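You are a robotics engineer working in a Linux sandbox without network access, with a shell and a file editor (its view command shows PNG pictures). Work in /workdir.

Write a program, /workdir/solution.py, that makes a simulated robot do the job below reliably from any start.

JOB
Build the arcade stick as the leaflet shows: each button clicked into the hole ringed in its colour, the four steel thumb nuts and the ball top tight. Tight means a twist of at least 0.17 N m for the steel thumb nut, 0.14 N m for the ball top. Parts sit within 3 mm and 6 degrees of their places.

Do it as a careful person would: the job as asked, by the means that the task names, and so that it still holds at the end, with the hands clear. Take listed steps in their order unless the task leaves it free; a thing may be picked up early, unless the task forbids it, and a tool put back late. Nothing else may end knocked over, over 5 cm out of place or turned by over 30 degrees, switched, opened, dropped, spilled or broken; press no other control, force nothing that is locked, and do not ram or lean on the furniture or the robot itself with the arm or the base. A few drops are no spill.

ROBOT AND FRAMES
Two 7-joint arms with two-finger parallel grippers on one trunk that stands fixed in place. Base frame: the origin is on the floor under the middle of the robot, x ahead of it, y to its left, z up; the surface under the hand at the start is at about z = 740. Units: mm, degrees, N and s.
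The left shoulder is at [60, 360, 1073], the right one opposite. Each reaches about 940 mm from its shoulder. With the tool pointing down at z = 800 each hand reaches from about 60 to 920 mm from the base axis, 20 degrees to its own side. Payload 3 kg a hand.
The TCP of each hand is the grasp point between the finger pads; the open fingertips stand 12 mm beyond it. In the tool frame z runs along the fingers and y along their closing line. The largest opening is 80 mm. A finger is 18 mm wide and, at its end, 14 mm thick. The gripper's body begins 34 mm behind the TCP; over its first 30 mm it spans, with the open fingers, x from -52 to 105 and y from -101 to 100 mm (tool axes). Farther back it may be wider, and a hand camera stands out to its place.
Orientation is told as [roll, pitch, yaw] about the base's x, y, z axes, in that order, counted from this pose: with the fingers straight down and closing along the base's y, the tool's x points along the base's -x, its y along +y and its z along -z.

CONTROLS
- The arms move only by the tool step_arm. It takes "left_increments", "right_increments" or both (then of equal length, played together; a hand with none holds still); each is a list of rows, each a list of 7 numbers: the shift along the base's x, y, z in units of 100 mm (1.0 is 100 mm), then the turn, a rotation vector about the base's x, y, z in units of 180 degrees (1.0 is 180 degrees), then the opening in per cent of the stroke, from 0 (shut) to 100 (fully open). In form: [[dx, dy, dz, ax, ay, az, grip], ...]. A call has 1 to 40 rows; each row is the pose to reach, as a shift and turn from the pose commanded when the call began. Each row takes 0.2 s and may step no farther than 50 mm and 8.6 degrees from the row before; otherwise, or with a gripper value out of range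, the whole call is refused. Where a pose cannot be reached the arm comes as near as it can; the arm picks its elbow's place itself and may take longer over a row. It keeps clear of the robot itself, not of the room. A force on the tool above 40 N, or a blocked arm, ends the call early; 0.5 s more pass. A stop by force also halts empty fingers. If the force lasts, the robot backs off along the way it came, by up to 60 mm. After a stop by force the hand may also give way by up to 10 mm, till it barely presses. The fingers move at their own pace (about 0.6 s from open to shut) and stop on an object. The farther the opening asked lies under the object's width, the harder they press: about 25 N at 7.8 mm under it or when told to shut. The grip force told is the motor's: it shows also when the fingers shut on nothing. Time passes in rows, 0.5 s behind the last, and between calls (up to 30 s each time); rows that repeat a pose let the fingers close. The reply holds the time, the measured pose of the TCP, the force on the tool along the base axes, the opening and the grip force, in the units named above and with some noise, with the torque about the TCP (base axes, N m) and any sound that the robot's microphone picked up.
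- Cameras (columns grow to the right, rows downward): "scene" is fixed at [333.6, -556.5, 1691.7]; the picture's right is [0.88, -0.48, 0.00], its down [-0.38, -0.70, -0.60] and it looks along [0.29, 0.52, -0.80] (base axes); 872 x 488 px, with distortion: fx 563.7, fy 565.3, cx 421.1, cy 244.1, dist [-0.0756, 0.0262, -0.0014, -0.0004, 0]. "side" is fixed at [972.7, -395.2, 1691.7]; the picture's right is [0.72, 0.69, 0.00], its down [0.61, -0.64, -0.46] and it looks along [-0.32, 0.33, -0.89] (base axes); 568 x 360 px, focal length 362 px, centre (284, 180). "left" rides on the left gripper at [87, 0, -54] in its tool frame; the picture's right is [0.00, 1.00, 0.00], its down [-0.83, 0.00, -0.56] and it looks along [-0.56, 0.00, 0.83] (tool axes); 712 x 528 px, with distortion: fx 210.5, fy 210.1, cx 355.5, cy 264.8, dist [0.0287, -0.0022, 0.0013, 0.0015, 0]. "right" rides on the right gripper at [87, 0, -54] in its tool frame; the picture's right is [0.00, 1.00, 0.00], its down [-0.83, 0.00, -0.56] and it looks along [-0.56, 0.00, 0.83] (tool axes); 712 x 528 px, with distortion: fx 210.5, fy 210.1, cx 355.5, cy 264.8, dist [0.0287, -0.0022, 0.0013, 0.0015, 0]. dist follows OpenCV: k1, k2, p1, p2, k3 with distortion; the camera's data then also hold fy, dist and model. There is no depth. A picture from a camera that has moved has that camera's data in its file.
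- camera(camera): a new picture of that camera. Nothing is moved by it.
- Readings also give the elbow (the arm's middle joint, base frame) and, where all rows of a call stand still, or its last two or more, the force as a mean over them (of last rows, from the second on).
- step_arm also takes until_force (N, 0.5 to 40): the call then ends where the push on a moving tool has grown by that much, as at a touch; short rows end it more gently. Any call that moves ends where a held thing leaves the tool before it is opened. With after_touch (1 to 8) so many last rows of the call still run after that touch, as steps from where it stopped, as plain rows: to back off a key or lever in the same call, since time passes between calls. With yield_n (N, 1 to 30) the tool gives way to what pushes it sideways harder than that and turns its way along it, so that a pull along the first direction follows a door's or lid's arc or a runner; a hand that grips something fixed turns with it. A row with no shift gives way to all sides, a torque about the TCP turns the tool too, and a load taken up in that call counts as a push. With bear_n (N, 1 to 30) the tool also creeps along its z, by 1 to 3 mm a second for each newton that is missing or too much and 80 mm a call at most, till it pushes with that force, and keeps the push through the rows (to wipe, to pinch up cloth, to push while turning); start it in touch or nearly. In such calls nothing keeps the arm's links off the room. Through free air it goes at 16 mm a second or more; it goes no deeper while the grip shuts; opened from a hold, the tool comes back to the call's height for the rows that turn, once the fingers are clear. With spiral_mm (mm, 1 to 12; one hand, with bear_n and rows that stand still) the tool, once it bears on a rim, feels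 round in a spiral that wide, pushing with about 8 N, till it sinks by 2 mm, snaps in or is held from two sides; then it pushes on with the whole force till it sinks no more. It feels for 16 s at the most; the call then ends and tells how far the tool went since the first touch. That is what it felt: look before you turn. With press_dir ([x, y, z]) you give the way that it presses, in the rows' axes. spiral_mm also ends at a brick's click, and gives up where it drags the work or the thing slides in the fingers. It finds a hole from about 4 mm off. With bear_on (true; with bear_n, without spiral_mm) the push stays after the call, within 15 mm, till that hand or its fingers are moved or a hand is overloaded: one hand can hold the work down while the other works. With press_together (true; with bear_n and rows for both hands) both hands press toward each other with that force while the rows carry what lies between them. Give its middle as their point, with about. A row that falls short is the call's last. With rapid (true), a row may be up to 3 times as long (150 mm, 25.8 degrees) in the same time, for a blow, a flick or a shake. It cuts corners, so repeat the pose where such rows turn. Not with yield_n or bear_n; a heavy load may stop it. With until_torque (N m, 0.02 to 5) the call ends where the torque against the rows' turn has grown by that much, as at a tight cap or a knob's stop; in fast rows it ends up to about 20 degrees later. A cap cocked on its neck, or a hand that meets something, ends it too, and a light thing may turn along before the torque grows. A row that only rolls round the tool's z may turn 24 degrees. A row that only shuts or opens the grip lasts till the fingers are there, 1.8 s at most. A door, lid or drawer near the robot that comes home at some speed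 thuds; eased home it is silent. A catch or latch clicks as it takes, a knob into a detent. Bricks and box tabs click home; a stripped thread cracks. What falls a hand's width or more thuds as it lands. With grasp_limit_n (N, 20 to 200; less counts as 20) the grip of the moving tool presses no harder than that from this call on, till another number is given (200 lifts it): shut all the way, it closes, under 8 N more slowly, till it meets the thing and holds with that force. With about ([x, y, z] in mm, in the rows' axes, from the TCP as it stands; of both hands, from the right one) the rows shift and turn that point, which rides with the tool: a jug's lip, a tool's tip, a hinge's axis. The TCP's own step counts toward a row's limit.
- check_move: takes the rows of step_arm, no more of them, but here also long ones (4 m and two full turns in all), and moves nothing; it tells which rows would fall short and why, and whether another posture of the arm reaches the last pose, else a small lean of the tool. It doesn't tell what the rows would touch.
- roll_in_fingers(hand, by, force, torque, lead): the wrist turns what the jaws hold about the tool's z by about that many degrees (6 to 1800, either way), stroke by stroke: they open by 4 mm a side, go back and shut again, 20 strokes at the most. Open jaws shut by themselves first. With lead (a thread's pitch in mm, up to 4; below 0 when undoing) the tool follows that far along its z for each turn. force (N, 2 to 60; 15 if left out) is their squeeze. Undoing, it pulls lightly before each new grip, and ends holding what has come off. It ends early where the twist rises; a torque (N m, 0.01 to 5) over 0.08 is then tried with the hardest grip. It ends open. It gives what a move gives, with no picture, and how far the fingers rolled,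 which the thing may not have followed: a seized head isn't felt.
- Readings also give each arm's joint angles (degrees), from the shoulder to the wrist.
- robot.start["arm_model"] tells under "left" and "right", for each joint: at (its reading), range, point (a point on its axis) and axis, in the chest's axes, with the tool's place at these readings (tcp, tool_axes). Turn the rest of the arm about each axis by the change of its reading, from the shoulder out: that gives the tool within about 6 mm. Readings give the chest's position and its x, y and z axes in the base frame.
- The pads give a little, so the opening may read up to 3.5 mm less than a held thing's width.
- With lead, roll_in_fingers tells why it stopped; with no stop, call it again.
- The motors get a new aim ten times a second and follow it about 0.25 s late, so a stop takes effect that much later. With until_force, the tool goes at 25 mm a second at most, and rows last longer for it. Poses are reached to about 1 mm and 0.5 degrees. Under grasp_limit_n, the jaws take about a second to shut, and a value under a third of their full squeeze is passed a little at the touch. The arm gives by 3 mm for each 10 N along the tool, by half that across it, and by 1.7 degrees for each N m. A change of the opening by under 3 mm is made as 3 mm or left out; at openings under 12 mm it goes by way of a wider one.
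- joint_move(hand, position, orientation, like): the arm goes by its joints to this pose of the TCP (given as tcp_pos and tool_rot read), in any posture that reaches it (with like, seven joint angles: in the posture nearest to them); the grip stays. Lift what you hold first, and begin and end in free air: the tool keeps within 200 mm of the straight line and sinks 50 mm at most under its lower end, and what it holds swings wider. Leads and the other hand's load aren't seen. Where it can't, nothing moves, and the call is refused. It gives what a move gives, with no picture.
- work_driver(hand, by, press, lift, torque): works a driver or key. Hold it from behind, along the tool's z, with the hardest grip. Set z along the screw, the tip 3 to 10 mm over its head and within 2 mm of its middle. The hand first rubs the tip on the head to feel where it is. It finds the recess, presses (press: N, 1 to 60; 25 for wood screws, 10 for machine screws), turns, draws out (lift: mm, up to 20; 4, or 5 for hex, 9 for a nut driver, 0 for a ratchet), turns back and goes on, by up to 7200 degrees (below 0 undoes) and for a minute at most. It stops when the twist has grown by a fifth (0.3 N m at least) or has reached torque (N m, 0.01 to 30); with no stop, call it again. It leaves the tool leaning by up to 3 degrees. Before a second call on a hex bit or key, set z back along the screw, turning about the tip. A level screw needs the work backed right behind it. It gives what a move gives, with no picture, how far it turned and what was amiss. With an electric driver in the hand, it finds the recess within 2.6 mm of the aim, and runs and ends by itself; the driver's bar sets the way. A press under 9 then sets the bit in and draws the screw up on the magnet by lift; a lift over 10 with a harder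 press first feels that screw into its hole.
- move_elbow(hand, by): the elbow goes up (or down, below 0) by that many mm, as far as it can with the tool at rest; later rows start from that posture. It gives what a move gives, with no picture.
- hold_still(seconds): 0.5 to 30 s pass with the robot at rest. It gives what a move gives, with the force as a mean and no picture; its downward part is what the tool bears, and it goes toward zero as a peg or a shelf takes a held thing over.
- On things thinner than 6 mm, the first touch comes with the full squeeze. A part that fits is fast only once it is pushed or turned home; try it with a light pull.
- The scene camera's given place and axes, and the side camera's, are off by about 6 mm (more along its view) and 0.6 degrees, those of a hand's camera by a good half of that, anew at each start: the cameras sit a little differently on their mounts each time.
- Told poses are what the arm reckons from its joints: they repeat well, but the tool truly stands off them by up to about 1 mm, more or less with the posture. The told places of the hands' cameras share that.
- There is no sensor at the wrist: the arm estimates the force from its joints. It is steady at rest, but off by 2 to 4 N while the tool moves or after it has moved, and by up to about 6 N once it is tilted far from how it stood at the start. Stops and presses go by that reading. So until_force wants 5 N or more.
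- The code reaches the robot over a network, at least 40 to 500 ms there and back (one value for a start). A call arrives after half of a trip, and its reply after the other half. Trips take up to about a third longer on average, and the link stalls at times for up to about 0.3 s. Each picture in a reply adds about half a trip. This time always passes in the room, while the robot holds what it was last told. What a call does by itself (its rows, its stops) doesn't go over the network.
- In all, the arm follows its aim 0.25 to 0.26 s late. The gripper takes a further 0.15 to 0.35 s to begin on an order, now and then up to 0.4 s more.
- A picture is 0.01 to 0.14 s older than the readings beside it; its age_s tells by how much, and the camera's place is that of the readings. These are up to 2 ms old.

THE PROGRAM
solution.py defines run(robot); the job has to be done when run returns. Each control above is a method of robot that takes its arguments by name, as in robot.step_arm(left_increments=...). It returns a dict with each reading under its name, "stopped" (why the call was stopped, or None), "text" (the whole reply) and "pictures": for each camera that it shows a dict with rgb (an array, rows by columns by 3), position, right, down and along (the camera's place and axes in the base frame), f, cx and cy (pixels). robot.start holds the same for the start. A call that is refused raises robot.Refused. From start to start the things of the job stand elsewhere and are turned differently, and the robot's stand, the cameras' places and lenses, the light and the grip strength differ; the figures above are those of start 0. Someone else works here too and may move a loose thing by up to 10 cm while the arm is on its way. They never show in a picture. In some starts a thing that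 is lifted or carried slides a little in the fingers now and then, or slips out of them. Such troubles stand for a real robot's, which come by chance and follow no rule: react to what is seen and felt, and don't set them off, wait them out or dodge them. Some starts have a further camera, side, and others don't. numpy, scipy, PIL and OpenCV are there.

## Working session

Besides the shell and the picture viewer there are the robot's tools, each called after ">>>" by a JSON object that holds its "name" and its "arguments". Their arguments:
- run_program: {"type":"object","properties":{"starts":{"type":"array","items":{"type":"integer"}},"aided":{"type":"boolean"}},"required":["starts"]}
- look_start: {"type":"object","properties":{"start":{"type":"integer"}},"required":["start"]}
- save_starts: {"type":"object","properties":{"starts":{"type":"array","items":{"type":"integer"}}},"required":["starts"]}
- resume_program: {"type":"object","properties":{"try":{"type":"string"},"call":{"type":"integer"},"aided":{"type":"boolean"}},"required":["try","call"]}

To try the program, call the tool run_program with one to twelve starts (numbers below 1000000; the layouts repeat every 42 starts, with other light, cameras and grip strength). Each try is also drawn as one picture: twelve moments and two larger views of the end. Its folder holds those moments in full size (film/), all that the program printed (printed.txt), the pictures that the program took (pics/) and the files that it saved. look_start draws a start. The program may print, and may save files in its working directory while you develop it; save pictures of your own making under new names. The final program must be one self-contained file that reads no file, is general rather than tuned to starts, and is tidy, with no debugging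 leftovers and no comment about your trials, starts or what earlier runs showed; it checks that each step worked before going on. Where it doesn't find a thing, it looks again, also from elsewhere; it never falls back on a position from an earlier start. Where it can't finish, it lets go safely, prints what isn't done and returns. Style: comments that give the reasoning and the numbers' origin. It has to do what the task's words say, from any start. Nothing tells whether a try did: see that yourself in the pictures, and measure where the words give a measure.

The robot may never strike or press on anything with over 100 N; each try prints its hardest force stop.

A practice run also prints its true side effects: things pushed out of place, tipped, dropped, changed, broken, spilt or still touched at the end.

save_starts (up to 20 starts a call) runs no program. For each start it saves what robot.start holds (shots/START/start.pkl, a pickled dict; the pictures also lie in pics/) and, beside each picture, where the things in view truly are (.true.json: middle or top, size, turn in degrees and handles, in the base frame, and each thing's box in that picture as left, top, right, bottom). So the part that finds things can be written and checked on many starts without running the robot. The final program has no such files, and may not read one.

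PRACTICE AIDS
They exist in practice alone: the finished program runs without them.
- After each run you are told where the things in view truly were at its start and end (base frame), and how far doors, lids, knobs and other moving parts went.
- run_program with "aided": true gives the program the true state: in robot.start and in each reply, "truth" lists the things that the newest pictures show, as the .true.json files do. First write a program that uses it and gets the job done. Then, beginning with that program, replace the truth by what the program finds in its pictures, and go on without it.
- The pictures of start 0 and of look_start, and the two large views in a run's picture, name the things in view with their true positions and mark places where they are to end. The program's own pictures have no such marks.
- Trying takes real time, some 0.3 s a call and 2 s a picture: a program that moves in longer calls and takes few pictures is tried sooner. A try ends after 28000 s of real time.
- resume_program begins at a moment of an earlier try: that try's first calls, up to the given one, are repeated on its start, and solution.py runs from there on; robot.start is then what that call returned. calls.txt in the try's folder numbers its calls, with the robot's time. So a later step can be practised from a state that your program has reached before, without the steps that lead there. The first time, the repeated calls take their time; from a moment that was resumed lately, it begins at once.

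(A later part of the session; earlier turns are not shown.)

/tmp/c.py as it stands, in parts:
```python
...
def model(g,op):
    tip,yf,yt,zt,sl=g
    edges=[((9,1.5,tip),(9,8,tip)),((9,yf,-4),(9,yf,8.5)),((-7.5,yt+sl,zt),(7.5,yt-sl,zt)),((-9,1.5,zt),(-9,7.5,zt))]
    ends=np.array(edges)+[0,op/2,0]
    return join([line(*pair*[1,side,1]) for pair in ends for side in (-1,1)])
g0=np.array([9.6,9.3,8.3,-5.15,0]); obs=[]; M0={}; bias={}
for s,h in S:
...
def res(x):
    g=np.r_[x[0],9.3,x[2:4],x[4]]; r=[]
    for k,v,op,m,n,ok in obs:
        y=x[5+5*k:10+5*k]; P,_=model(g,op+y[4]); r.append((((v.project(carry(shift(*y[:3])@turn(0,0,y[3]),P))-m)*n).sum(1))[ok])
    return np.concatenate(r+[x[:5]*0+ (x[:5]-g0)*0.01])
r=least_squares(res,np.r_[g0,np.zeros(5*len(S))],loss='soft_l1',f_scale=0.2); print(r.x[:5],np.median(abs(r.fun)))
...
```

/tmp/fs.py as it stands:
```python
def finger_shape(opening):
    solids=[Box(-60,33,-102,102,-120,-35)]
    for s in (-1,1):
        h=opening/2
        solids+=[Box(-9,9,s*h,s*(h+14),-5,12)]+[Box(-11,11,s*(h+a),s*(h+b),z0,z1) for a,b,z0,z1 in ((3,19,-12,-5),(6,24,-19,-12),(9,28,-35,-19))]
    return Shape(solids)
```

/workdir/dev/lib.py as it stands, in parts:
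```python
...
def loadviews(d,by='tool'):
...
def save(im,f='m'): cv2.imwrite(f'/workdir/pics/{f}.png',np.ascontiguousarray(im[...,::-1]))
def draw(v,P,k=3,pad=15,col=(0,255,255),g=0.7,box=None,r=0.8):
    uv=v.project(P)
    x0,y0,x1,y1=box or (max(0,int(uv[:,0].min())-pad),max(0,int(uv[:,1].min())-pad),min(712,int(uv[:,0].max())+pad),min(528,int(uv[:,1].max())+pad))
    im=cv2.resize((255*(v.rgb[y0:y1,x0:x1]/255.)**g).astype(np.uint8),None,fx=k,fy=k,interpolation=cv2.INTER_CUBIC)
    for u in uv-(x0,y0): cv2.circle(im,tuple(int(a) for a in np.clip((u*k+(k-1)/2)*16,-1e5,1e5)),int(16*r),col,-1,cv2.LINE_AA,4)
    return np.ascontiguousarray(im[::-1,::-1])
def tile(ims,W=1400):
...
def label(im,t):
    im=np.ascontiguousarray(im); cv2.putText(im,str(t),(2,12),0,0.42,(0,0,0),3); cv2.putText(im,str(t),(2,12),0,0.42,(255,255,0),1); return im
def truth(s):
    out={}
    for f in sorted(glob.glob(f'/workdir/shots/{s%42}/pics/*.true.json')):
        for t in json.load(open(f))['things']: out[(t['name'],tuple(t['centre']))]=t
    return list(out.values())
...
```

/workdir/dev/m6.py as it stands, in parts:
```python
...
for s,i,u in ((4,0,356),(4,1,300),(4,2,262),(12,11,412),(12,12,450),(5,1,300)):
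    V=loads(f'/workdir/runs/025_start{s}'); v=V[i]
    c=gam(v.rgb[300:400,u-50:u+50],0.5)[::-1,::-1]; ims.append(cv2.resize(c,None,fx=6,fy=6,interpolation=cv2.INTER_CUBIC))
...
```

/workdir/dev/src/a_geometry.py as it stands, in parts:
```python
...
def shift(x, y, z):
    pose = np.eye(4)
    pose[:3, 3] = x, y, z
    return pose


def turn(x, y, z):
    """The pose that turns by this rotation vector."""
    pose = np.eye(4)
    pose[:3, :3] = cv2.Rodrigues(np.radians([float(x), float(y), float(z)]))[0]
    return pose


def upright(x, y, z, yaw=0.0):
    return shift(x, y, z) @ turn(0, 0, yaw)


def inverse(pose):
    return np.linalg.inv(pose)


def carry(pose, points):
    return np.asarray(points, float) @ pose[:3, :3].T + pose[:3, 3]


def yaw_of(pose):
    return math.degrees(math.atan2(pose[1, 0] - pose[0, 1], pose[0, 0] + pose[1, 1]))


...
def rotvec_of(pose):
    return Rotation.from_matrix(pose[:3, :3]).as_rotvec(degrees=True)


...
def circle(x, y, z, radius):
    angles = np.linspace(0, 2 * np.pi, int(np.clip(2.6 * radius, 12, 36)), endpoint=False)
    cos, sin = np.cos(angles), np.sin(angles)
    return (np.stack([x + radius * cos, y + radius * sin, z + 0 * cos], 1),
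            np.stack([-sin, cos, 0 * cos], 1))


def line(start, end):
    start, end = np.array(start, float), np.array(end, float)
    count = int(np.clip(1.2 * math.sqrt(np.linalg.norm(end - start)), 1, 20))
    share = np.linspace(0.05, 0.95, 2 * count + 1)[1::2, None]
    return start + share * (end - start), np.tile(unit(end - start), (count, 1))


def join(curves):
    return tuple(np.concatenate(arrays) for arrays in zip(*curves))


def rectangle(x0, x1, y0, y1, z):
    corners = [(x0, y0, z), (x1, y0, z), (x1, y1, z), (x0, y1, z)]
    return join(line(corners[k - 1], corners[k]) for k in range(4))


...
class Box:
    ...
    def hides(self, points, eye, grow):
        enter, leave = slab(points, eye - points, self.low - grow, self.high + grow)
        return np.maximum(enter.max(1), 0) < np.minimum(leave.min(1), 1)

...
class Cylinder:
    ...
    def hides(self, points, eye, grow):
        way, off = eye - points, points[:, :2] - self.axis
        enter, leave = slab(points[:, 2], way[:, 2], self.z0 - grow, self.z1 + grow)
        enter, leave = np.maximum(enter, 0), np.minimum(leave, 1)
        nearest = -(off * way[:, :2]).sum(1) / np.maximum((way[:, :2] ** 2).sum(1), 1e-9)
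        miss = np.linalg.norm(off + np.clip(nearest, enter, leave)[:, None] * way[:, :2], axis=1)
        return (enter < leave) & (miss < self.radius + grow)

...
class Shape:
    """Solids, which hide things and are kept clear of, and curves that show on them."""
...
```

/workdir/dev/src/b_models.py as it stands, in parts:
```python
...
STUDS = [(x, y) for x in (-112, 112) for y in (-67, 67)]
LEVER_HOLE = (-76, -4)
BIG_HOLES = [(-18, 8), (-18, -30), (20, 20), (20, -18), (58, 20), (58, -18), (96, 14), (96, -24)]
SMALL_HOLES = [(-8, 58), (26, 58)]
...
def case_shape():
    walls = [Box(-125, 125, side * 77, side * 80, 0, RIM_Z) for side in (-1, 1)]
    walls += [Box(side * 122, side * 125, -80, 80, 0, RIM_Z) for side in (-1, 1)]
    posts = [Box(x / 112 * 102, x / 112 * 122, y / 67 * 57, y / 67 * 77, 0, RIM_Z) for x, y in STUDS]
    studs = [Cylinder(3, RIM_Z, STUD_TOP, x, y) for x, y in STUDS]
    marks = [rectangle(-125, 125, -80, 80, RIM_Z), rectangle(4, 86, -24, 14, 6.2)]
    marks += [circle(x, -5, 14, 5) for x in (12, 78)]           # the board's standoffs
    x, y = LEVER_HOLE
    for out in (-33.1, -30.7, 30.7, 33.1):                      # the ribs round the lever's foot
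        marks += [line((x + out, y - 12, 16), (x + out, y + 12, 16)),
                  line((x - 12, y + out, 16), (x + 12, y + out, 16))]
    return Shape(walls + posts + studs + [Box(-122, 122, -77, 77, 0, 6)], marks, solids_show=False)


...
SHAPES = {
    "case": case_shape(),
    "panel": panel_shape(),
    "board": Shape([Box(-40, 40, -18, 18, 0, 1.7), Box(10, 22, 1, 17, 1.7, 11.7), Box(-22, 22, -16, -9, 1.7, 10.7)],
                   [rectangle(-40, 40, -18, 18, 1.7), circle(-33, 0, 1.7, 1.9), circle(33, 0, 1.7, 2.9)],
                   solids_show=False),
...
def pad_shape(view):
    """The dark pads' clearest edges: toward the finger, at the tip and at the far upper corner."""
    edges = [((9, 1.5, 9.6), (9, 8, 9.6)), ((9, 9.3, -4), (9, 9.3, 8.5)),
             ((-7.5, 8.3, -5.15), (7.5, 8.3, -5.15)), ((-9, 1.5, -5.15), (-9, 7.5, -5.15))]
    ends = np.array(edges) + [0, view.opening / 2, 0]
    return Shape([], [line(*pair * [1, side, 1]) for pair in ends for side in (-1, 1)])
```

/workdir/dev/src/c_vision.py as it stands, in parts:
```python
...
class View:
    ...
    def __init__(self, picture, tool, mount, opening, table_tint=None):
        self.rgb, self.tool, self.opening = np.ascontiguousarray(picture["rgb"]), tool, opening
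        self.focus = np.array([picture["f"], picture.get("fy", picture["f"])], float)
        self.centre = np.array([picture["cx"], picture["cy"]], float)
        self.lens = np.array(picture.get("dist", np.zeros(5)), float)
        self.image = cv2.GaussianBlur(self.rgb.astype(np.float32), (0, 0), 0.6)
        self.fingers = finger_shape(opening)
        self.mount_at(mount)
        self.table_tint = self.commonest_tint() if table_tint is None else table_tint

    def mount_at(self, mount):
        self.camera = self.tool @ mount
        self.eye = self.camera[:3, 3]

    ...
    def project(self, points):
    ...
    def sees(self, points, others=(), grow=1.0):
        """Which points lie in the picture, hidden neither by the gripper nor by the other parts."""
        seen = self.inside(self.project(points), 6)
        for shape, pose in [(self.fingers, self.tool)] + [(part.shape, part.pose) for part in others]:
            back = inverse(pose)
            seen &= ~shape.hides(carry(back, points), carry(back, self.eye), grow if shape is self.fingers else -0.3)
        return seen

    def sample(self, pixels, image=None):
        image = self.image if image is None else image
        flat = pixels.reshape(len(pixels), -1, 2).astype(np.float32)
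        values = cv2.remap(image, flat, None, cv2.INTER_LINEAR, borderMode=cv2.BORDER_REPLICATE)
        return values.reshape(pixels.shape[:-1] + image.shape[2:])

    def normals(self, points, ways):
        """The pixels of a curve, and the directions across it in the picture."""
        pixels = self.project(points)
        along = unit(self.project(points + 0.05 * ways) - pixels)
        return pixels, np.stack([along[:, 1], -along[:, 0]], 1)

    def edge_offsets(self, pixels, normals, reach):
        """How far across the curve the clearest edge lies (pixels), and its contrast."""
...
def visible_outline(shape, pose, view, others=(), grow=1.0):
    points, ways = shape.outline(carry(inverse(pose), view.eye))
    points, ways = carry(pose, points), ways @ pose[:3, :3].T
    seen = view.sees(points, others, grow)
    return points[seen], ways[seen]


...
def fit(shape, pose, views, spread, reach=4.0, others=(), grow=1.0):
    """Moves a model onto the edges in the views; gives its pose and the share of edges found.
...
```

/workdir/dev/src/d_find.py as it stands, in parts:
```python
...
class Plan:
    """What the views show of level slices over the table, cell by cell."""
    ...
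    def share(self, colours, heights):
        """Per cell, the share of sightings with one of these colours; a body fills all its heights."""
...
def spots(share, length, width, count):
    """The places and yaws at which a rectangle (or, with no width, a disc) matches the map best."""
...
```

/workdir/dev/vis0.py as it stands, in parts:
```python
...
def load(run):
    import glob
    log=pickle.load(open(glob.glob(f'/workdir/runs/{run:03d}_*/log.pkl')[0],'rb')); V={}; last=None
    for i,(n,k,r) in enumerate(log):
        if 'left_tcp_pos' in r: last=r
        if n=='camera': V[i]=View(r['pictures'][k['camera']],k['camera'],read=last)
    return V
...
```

```bash
cd /workdir/dev && python3 - <<'E'
s=open('/tmp/c.py').read()
s=s.replace("tip,yf,yt,zt,sl=g","tip,yf,yt,zt,hx=g").replace("edges=[((9,1.5,tip),(9,8,tip)),((9,yf,-4),(9,yf,8.5)),((-7.5,yt+sl,zt),(7.5,yt-sl,zt)),((-9,1.5,zt),(-9,7.5,zt))]","edges=[((hx,1.5,tip),(hx,8,tip)),((hx,yf,-4),(hx,yf,8.5)),((-7.5,yt,zt),(7.5,yt,zt)),((-hx,1.5,zt),(-hx,7.5,zt))]")
s=s.replace("g0=np.array([9.6,9.3,8.3,-5.15,0])","g0=np.array([9.6,9.3,8.3,-5.15,9])").replace("g=np.r_[x[0],9.3,x[2:4],x[4]]","g=np.r_[9.6,x[1:5]]").replace("model(g,op+y[4])","model(g,v.opening)").replace("(x[:5]-g0)*0.01]","(x[:5]-g0)*0.01,x[9::5]]")
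open('/tmp/c.py','w').write(s)
E
python3 /tmp/c.py
```

```text
[ 9.6   9.39  8.01 -5.82  8.38] 0.13528566982011436
4 right [ 0.37 -0.02  0.23 -0.01 -0.  ] readbias -0.20 vs multi [-0.39  0.24  0.14]
4 left [ 0.35 -0.    0.23  0.   -0.  ] readbias 0.00 vs multi [ 0.45 -0.23  0.18]
5 right [ 0.36 -0.01  0.25 -0.01 -0.  ] readbias 0.20 vs multi [0.82 0.39 0.2 ]
5 left [ 0.39  0.02  0.24  0.06 -0.  ] readbias 0.00 vs multi [ 2.32  0.23 -0.84]
7 right [ 0.36  0.    0.25 -0.03 -0.  ] readbias 0.00 vs multi [ 0.76  0.27 -0.16]
7 left [ 0.39  0.02  0.22  0.02 -0.  ] readbias 0.50 vs multi [ 2.81  2.15 -2.71]
9 right [ 0.34 -0.01  0.24 -0.02 -0.  ] readbias -0.28 vs multi [ 0.59 -0.17 -0.76]
9 left [ 0.42 -0.01  0.2   0.01  0.  ] readbias 0.28 vs multi [ 0.76  0.27 -0.12]
10 right [ 0.37 -0.01  0.25 -0.06 -0.  ] readbias -0.28 vs multi [ 0.17 -0.07  0.38]
10 left [0.38 0.01 0.21 0.01 0.  ] readbias 0.00 vs multi [ 0.02  0.02 -0.31]
12 right [ 0.33 -0.    0.25 -0.   -0.  ] readbias 0.06 vs multi [ 1.27 -0.01 -0.1 ]
12 left [0.39 0.02 0.21 0.01 0.  ] readbias -0.16 vs multi [ 0.33  0.18 -0.2 ]
13 right [ 0.37 -0.01  0.26 -0.02 -0.  ] readbias 0.30 vs multi [0.56 0.6  0.04]
13 left [ 0.37 -0.01  0.22 -0.03  0.  ] readbias -0.52 vs multi [ 0.76  0.42 -0.64]
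41 right [0.38 0.   0.29 0.06 0.  ] readbias -0.18 vs multi [ 1.41 -0.79 -0.23]
41 left [ 0.31  0.01  0.26 -0.04  0.  ] readbias -0.22 vs multi [ 0.85 -0.25 -0.89]
```

```bash
cd /workdir/dev && python3 - <<'E'
s=open('src/b_models.py').read()
s=s.replace('''    edges = [((9, 1.5, 9.6), (9, 8, 9.6)), ((9, 9.3, -4), (9, 9.3, 8.5)),
             ((-7.5, 8.3, -5.15), (7.5, 8.3, -5.15)), ((-9, 1.5, -5.15), (-9, 7.5, -5.15))]''','''    edges = [((8.4, 1.5, 9.6), (8.4, 8, 9.6)), ((8.4, 9.4, -4), (8.4, 9.4, 8.5)),
             ((-7.5, 8, -5.8), (7.5, 8, -5.8)), ((-8.4, 1.5, -5.8), (-8.4, 7.5, -5.8))]''')
open('src/b_models.py','w').write(s)
E
cat > /tmp/c.py <<'E'
import sys; sys.path.insert(0,'/workdir/dev')
from lib import *
from scipy.optimize import least_squares
MM=pickle.load(open('/tmp/mount.pkl','rb'))
np.set_printoptions(precision=3)
def D(x): return shift(*x[:3])@turn(*x[3:6])
sh=SHAPES['panel']; ims=[]
for s in (4,5,7,9,10,12,13,41):
    V,M=loadviews(f'/workdir/runs/025_start{s}','cam'); t=[t for t in truth(s) if t['name']=='control panel'][0]
    T=upright(*t['centre'][:2],766,t['yaw']); obs=[]
    for v in [V[i] for i in (10,11,13,14,15,16,17)]:
        U=T
        for w in (10,6,3): U,q=fit(sh,U,[v],[10,10,10,2,2,3],w)
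        P,W=visible_outline(sh,U,v)
        if q<0.8 or len(P)<150: continue
        px,n=v.normals(P,W); off,c=v.edge_offsets(px,n,1.5); ok=c>8
        L=carry(inverse(U),P[ok]); d=np.array([np.linalg.norm(L[:,:2]-h,axis=1) for h in BIG_HOLES+SMALL_HOLES+[LEVER_HOLE]+STUDS]); k=d.argmin(0); typ=np.where(d.min(0)>18.1,3,np.where(k<8,0,np.where(k<11,1,2)))
        typ[(abs(L[:,0])>141.9)|(abs(L[:,1])>79.9)]=3
        Wl=W[ok]@U[:3,:3]; out=np.stack([Wl[:,1],-Wl[:,0],0*Wl[:,0]],1)
        obs.append((v,U,L,(px+off[:,None]*n)[ok],n[ok],typ,out))
    f0=V[0].focus.copy(); c0=V[0].centre.copy(); l0=V[0].lens.copy()
    def res(x):
        r=[]
        for k,(v,U,L,m,n,typ,out) in enumerate(obs):
            v.focus=f0+x[0:2]; v.centre=c0+x[2:4]; v.lens=l0+[x[4]/100,0,0,0,0]
            r.append(((v.project(carry(U@D(x[9+6*k:15+6*k]),L+out*x[5:9][typ][:,None]))-m)*n).sum(1))
        return np.concatenate(r)
    r=least_squares(res,np.zeros(9+6*len(obs)),loss='cauchy',f_scale=0.3); print(s,len(obs),'df,dc,k1',r.x[:5],'radii',r.x[5:9],np.median(abs(r.fun)).round(3))
    print('     tilt in tool frame',*[ (rotvec_of(inverse(v.tool)@turn(*np.degrees(np.cross(UP,U[:3,2])))@v.tool)[:2]).round(2) for v,U,*_ in obs])
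    if s in (4,9): v,U=obs[-1][:2]; v.focus,v.centre,v.lens=f0,c0,l0; ims.append(draw(v,visible_outline(sh,U,v)[0],2))
save(tile(ims))
E
python3 /tmp/c.py
```

```text
4 6 df,dc,k1 [ 6.648 12.308 -0.311 -3.437  0.107] radii [ 0.062 -0.024 -0.074 -0.107] 0.12
     tilt in tool frame [ 0.17 -0.12] [-0.2  -0.04] [-0.11  0.03] [-0.05  0.08] [-0.01  0.01] [-0.03 -0.12]
5 6 df,dc,k1 [ 3.708  3.353 -0.281  2.792 -0.075] radii [ 0.07  -0.016 -0.045 -0.055] 0.114
     tilt in tool frame [0.07 0.21] [-0.09  0.18] [0.01 0.24] [-0.14  0.28] [-0.23  0.42] [0.05 0.52]
7 5 df,dc,k1 [ 3.749  6.954 -0.312 -2.222 -0.053] radii [ 0.104  0.008 -0.012  0.052] 0.101
     tilt in tool frame [0.16 0.21] [0.12 0.44] [0.13 0.23] [0.13 0.22] [0.11 0.34]
9 2 df,dc,k1 [ -6.333   6.501  -0.519 -21.548  -0.052] radii [-0.172 -0.206 -0.224 -0.124] 0.172
     tilt in tool frame [ 0.12 -0.17] [0.5 0. ]
10 7 df,dc,k1 [14.541 20.608 -0.497  2.046  0.141] radii [ 0.037 -0.115 -0.095 -0.036] 0.134
     tilt in tool frame [ 0.13 -0.39] [ 0.3  -0.43] [ 0.11 -0.52] [ 0.1  -0.22] [ 0.06 -0.43] [-0.15 -0.35] [ 0.04 -0.11]
12 6 df,dc,k1 [ 2.996  6.833 -0.467 -3.17   0.085] radii [ 0.05  -0.052 -0.215 -0.112] 0.139
     tilt in tool frame [0.06 0.2 ] [-0.11  0.28] [-0.09  0.36] [-0.06  0.27] [-0.1   0.52] [-0.11  0.23]
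13 7 df,dc,k1 [10.774 15.79  -0.489  1.118  0.101] radii [ 0.052 -0.062 -0.148 -0.066] 0.11
     tilt in tool frame [-0.11  0.28] [0.03 0.42] [-0.19  0.36] [-0.22  0.2 ] [-0.18  0.46] [0.   0.36] [0.1  0.19]
41 7 df,dc,k1 [16.811 24.88  -0.266  2.119  0.088] radii [ 0.049 -0.113 -0.167 -0.021] 0.118
     tilt in tool frame [0.51 0.2 ] [0.71 0.36] [0.46 0.25] [0.64 0.22] [0.49 0.32] [0.44 0.34] [0.65 0.51]
```

View /workdir/pics/m.png

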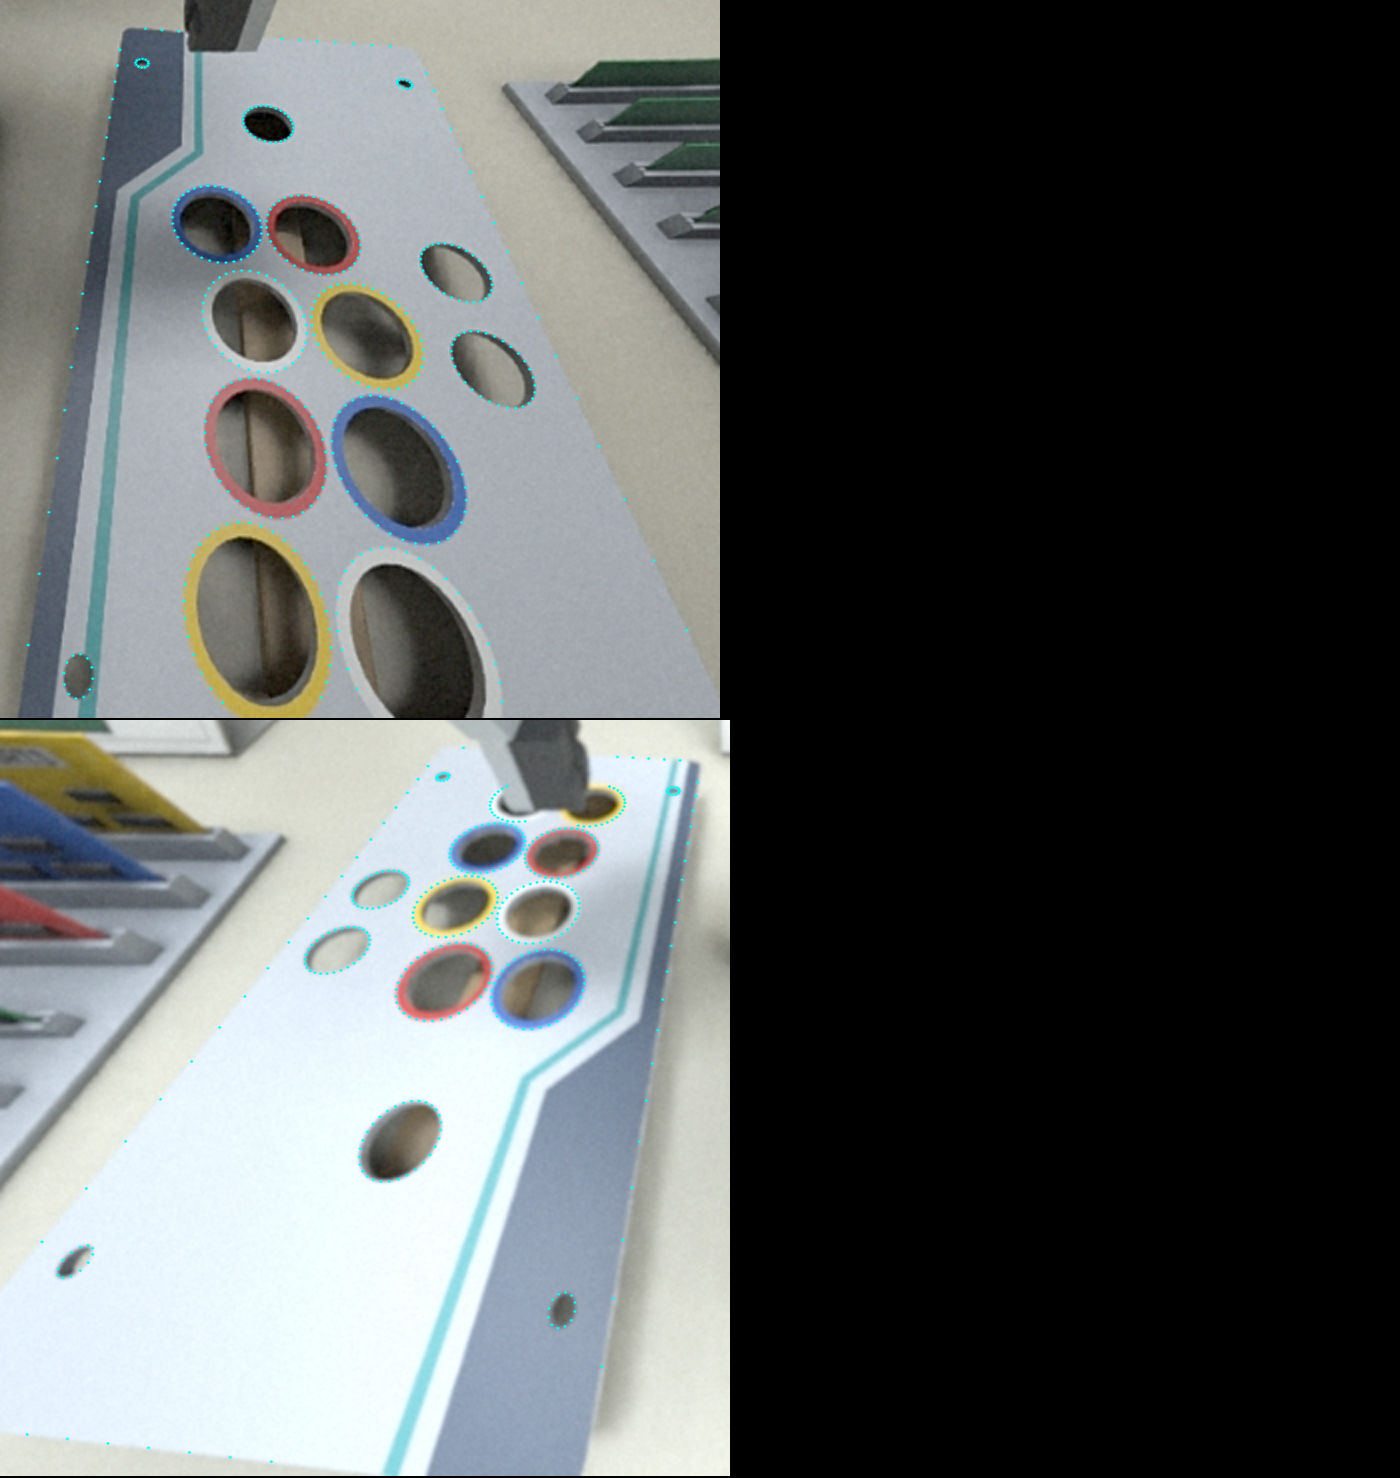

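```bash
cd /workdir/dev && python3 - <<'E'
s=open('src/c_vision.py').read()
s=s.replace('''np.array([picture["cx"], picture["cy"]], float)''','''np.array([picture["cx"], picture["cy"]]) - 0.5    # told from the pixel's corner''')
open('src/c_vision.py','w').write(s)
E
cat > /tmp/c.py <<'E'
import sys; sys.path.insert(0,'/workdir/dev')
from lib import *
from scipy.optimize import least_squares
MM=pickle.load(open('/tmp/mount.pkl','rb')); C=pickle.load(open('/tmp/case.pkl','rb'))
np.set_printoptions(precision=2)
def D(x): return shift(*x[:3])@turn(*x[3:6])
def model(g):
    X,Y,Z,x0,x1,y0,y1,zp,zs,ro,ri,zr,cx,cy=g
    m=[rectangle(-X,X,-Y,Y,Z),rectangle(x0,x1,y0,y1,zp)]+[circle(x,-5,zs,5) for x in (12,78)]
    for o in (-ro,-ri,ri,ro): m+=[line((cx+o,cy-12,zr),(cx+o,cy+12,zr)),line((cx-12,cy+o,zr),(cx+12,cy+o,zr))]
    return m
g0=np.array([125,80,46,4,86,-24,14,6.2,14,33.1,30.7,16,-76,-4]); sh=SHAPES['case']; ims=[]
n0=[len(c[0]) for c in model(g0)]
def P_of(g):
    # linear in g, sampling fixed
    return PB+np.tensordot(g-g0,PJ,1)
PB,WB=join(model(g0)); PJ=[]
for k in range(len(g0)):
    g=g0.copy(); g[k]+=1e-4; PJ.append((join(model(g))[0]-PB)/1e-4)
PJ=np.array(PJ)
obs=[];S=(4,5,7,9,10,12,13,41)
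for si,s in enumerate(S):
    V,M=loadviews(f'/workdir/runs/025_start{s}','cam'); T=upright(*C[s][:2,3],740,yaw_of(C[s]))
    for i in (2,5,6,7,8,9):
        v=V[i]; v.mount_at(MM['cam',s,'right']); U=T
        for w in (5,3): U,q=fit(sh,U,[v],[3,3,3,.5,.5,1],w)
        P=carry(U,PB); ok=v.sees(P)&~sh.hides(PB,carry(inverse(U),v.eye),-0.15)
        if q<0.75 or ok.sum()<60: continue
        px,n=v.normals(P,WB@U[:3,:3].T); off,c=v.edge_offsets(px,n,1.5); ok&=c>6
        if s==12 and i>5: ims.append(label(draw(v,P[ok],1,g=0.5),round(q,2)))
        v.image=v.rgb=None; obs.append((si,v,px+off[:,None]*n,n,ok))
def res(x):
    g=g0+x[:14]; P=P_of(g); r=[]
    for k,(si,v,m,n,ok) in enumerate(obs):
        s=S[si]; y=x[14+9*si:23+9*si]; v.mount_at(MM['cam',s,'right']@D(y)); e=x[14+9*8+6*k:20+9*8+6*k]
        T=shift(y[6],y[7],0)@upright(*C[s][:2,3],740,yaw_of(C[s])+y[8])
        v.camera=v.camera@D(e); v.eye=v.camera[:3,3]
        r+=[((v.project(carry(T,P))-m)*n).sum(1)[ok],e/[1,1,1,.4,.4,.4]]
    return np.concatenate(r+[x[:14]*0.05])
r=least_squares(res,np.zeros(14+72+6*len(obs)),loss='soft_l1',f_scale=0.25,max_nfev=12); print(len(obs),g0+r.x[:14],np.median(abs(r.fun)))
print(r.x[86:].reshape(-1,6).std(0))
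for si,s in enumerate(S): y=r.x[14+9*si:23+9*si]; print(s,y); MM['cam',s,'right']=MM['cam',s,'right']@D(y)
pickle.dump(MM,open('/tmp/mount2.pkl','wb'))
save(tile(ims))
E
time python3 /tmp/c.py
```

```text
43 [125.02  80.03  45.98   3.92  86.14 -24.07  14.16   6.46  14.39  33.23  30.46  16.21 -75.97  -3.98] 0.15338731192031463
[0.26 0.32 0.19 0.15 0.08 0.06]
4 [ 1.29 -0.63 -0.27 -0.02 -0.46  0.58  1.1  -0.08 -0.74]
5 [-0.27 -0.29 -0.06  0.07 -0.1   0.2  -0.61  0.42 -0.32]
7 [-0.64 -0.15 -0.03  0.06  0.06 -0.02 -0.36 -0.    0.15]
9 [-0.31 -0.03 -0.05  0.12 -0.04  0.08 -0.08 -1.85  0.09]
10 [-0.64 -0.21 -0.03  0.12  0.08 -0.02 -0.76 -0.16 -0.07]
12 [ 1.38 -0.42 -0.15  0.01 -0.65  0.92 -1.02  0.67 -1.34]
13 [-0.87  0.09 -0.03  0.06  0.12 -0.18  0.92  1.83  0.  ]
41 [-0.72 -0.16  0.09  0.04  0.2  -0.56  3.6   0.82  0.19]
real	0m22.283s
user	0m25.062s
sys	0m0.499s
```

View /workdir/pics/m.png

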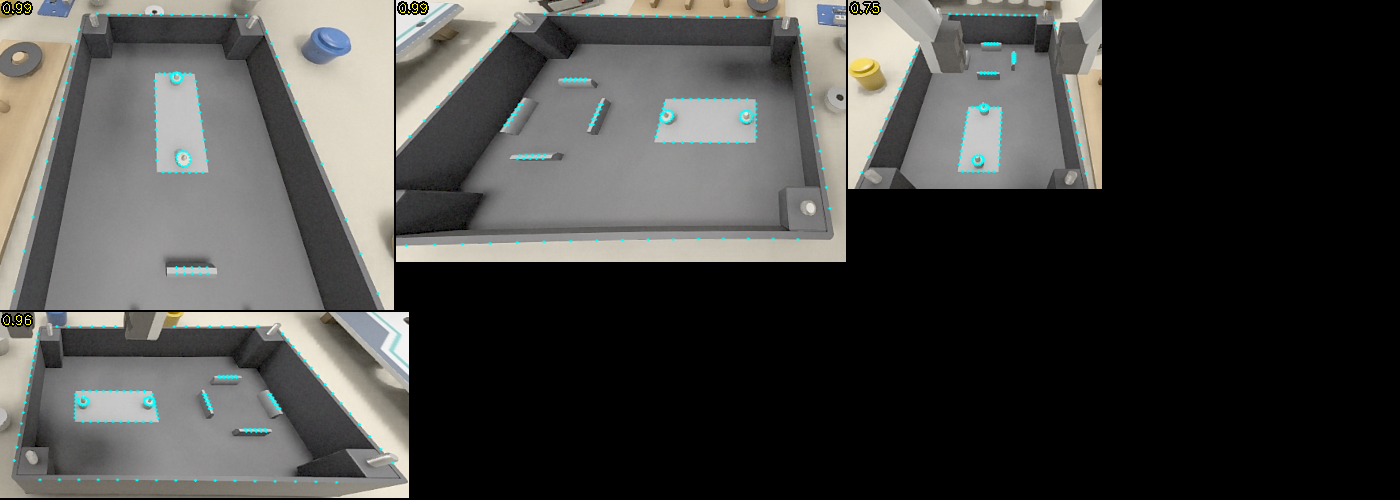

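```bash
cd /workdir/dev && python3 - <<'E'
s=open('src/b_models.py').read()
a=s.index("    x, y = LEVER_HOLE\n    for out"); b=s.index("    return Shape(walls")
s=s[:a]+s[b:]
s=s.replace("rectangle(4, 86, -24, 14, 6.2)]","rectangle(4, 86, -24, 14, 6.4)]     # rim, grey plate").replace("circle(x, -5, 14, 5)","circle(x, -5, 14.3, 5)")
open('src/b_models.py','w').write(s)
E
cat > /tmp/c.py <<'E'
import sys; sys.path.insert(0,'/workdir/dev')
from lib import *
MM=pickle.load(open('/tmp/mount2.pkl','rb')); ims=[]
for s in (5,9,12,41):
    V,M=loadviews(f'/workdir/runs/025_start{s}','cam')
    for v in V: v.mount_at(MM['cam',s,v.hand])
    c=spots(Plan(V[:10]).share([WOOD],(6,)),170,70,1)[0]; print(s,c,[(t['name'],t['centre']) for t in truth(s) if t['name'] in('dust washer','encoder board')])
    T=upright(c[0],c[1],740,-90); v=V[5]
    for z in (6,16):
        x,y=np.meshgrid(np.arange(-110,110,1/3),np.arange(50,-50,-1/3)); im=v.sample(v.project(carry(T,np.stack([x,y,0*x+z],-1)))).astype(np.uint8)
        for X in range(-100,110,20): im[::5,(X+110)*3]=(255,0,0) if X==0 else (0,255,255)
        for Y in range(-40,50,20): im[(50-Y)*3,::5]=(255,0,0) if Y==0 else (0,255,255)
        ims.append(label(im,f'{s} z{z} eye {carry(inverse(T),v.eye).round()}'))
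save(tile(ims,1330))
E
time python3 /tmp/c.py
```

```text
5 (np.float64(794.0), np.float64(-42.0), 90.0) [('encoder board', [796.0, 19.0, 761.0]), ('dust washer', [793.0, -92.0, 757.0])]
9 (np.float64(736.0), np.float64(12.0), 90.0) [('encoder board', [755.0, 96.0, 759.0]), ('dust washer', [737.0, -28.0, 757.0])]
12 (np.float64(740.0), np.float64(88.0), 84.70587921142578) [('encoder board', [724.0, -104.0, 746.0]), ('dust washer', [734.0, 6.0, 757.0])]
41 (np.float64(748.0), np.float64(-38.0), 90.0) [('encoder board', [720.0, -136.0, 752.0]), ('dust washer', [750.0, -122.0, 757.0])]
real	0m6.614s
user	0m7.435s
sys	0m0.320s
```

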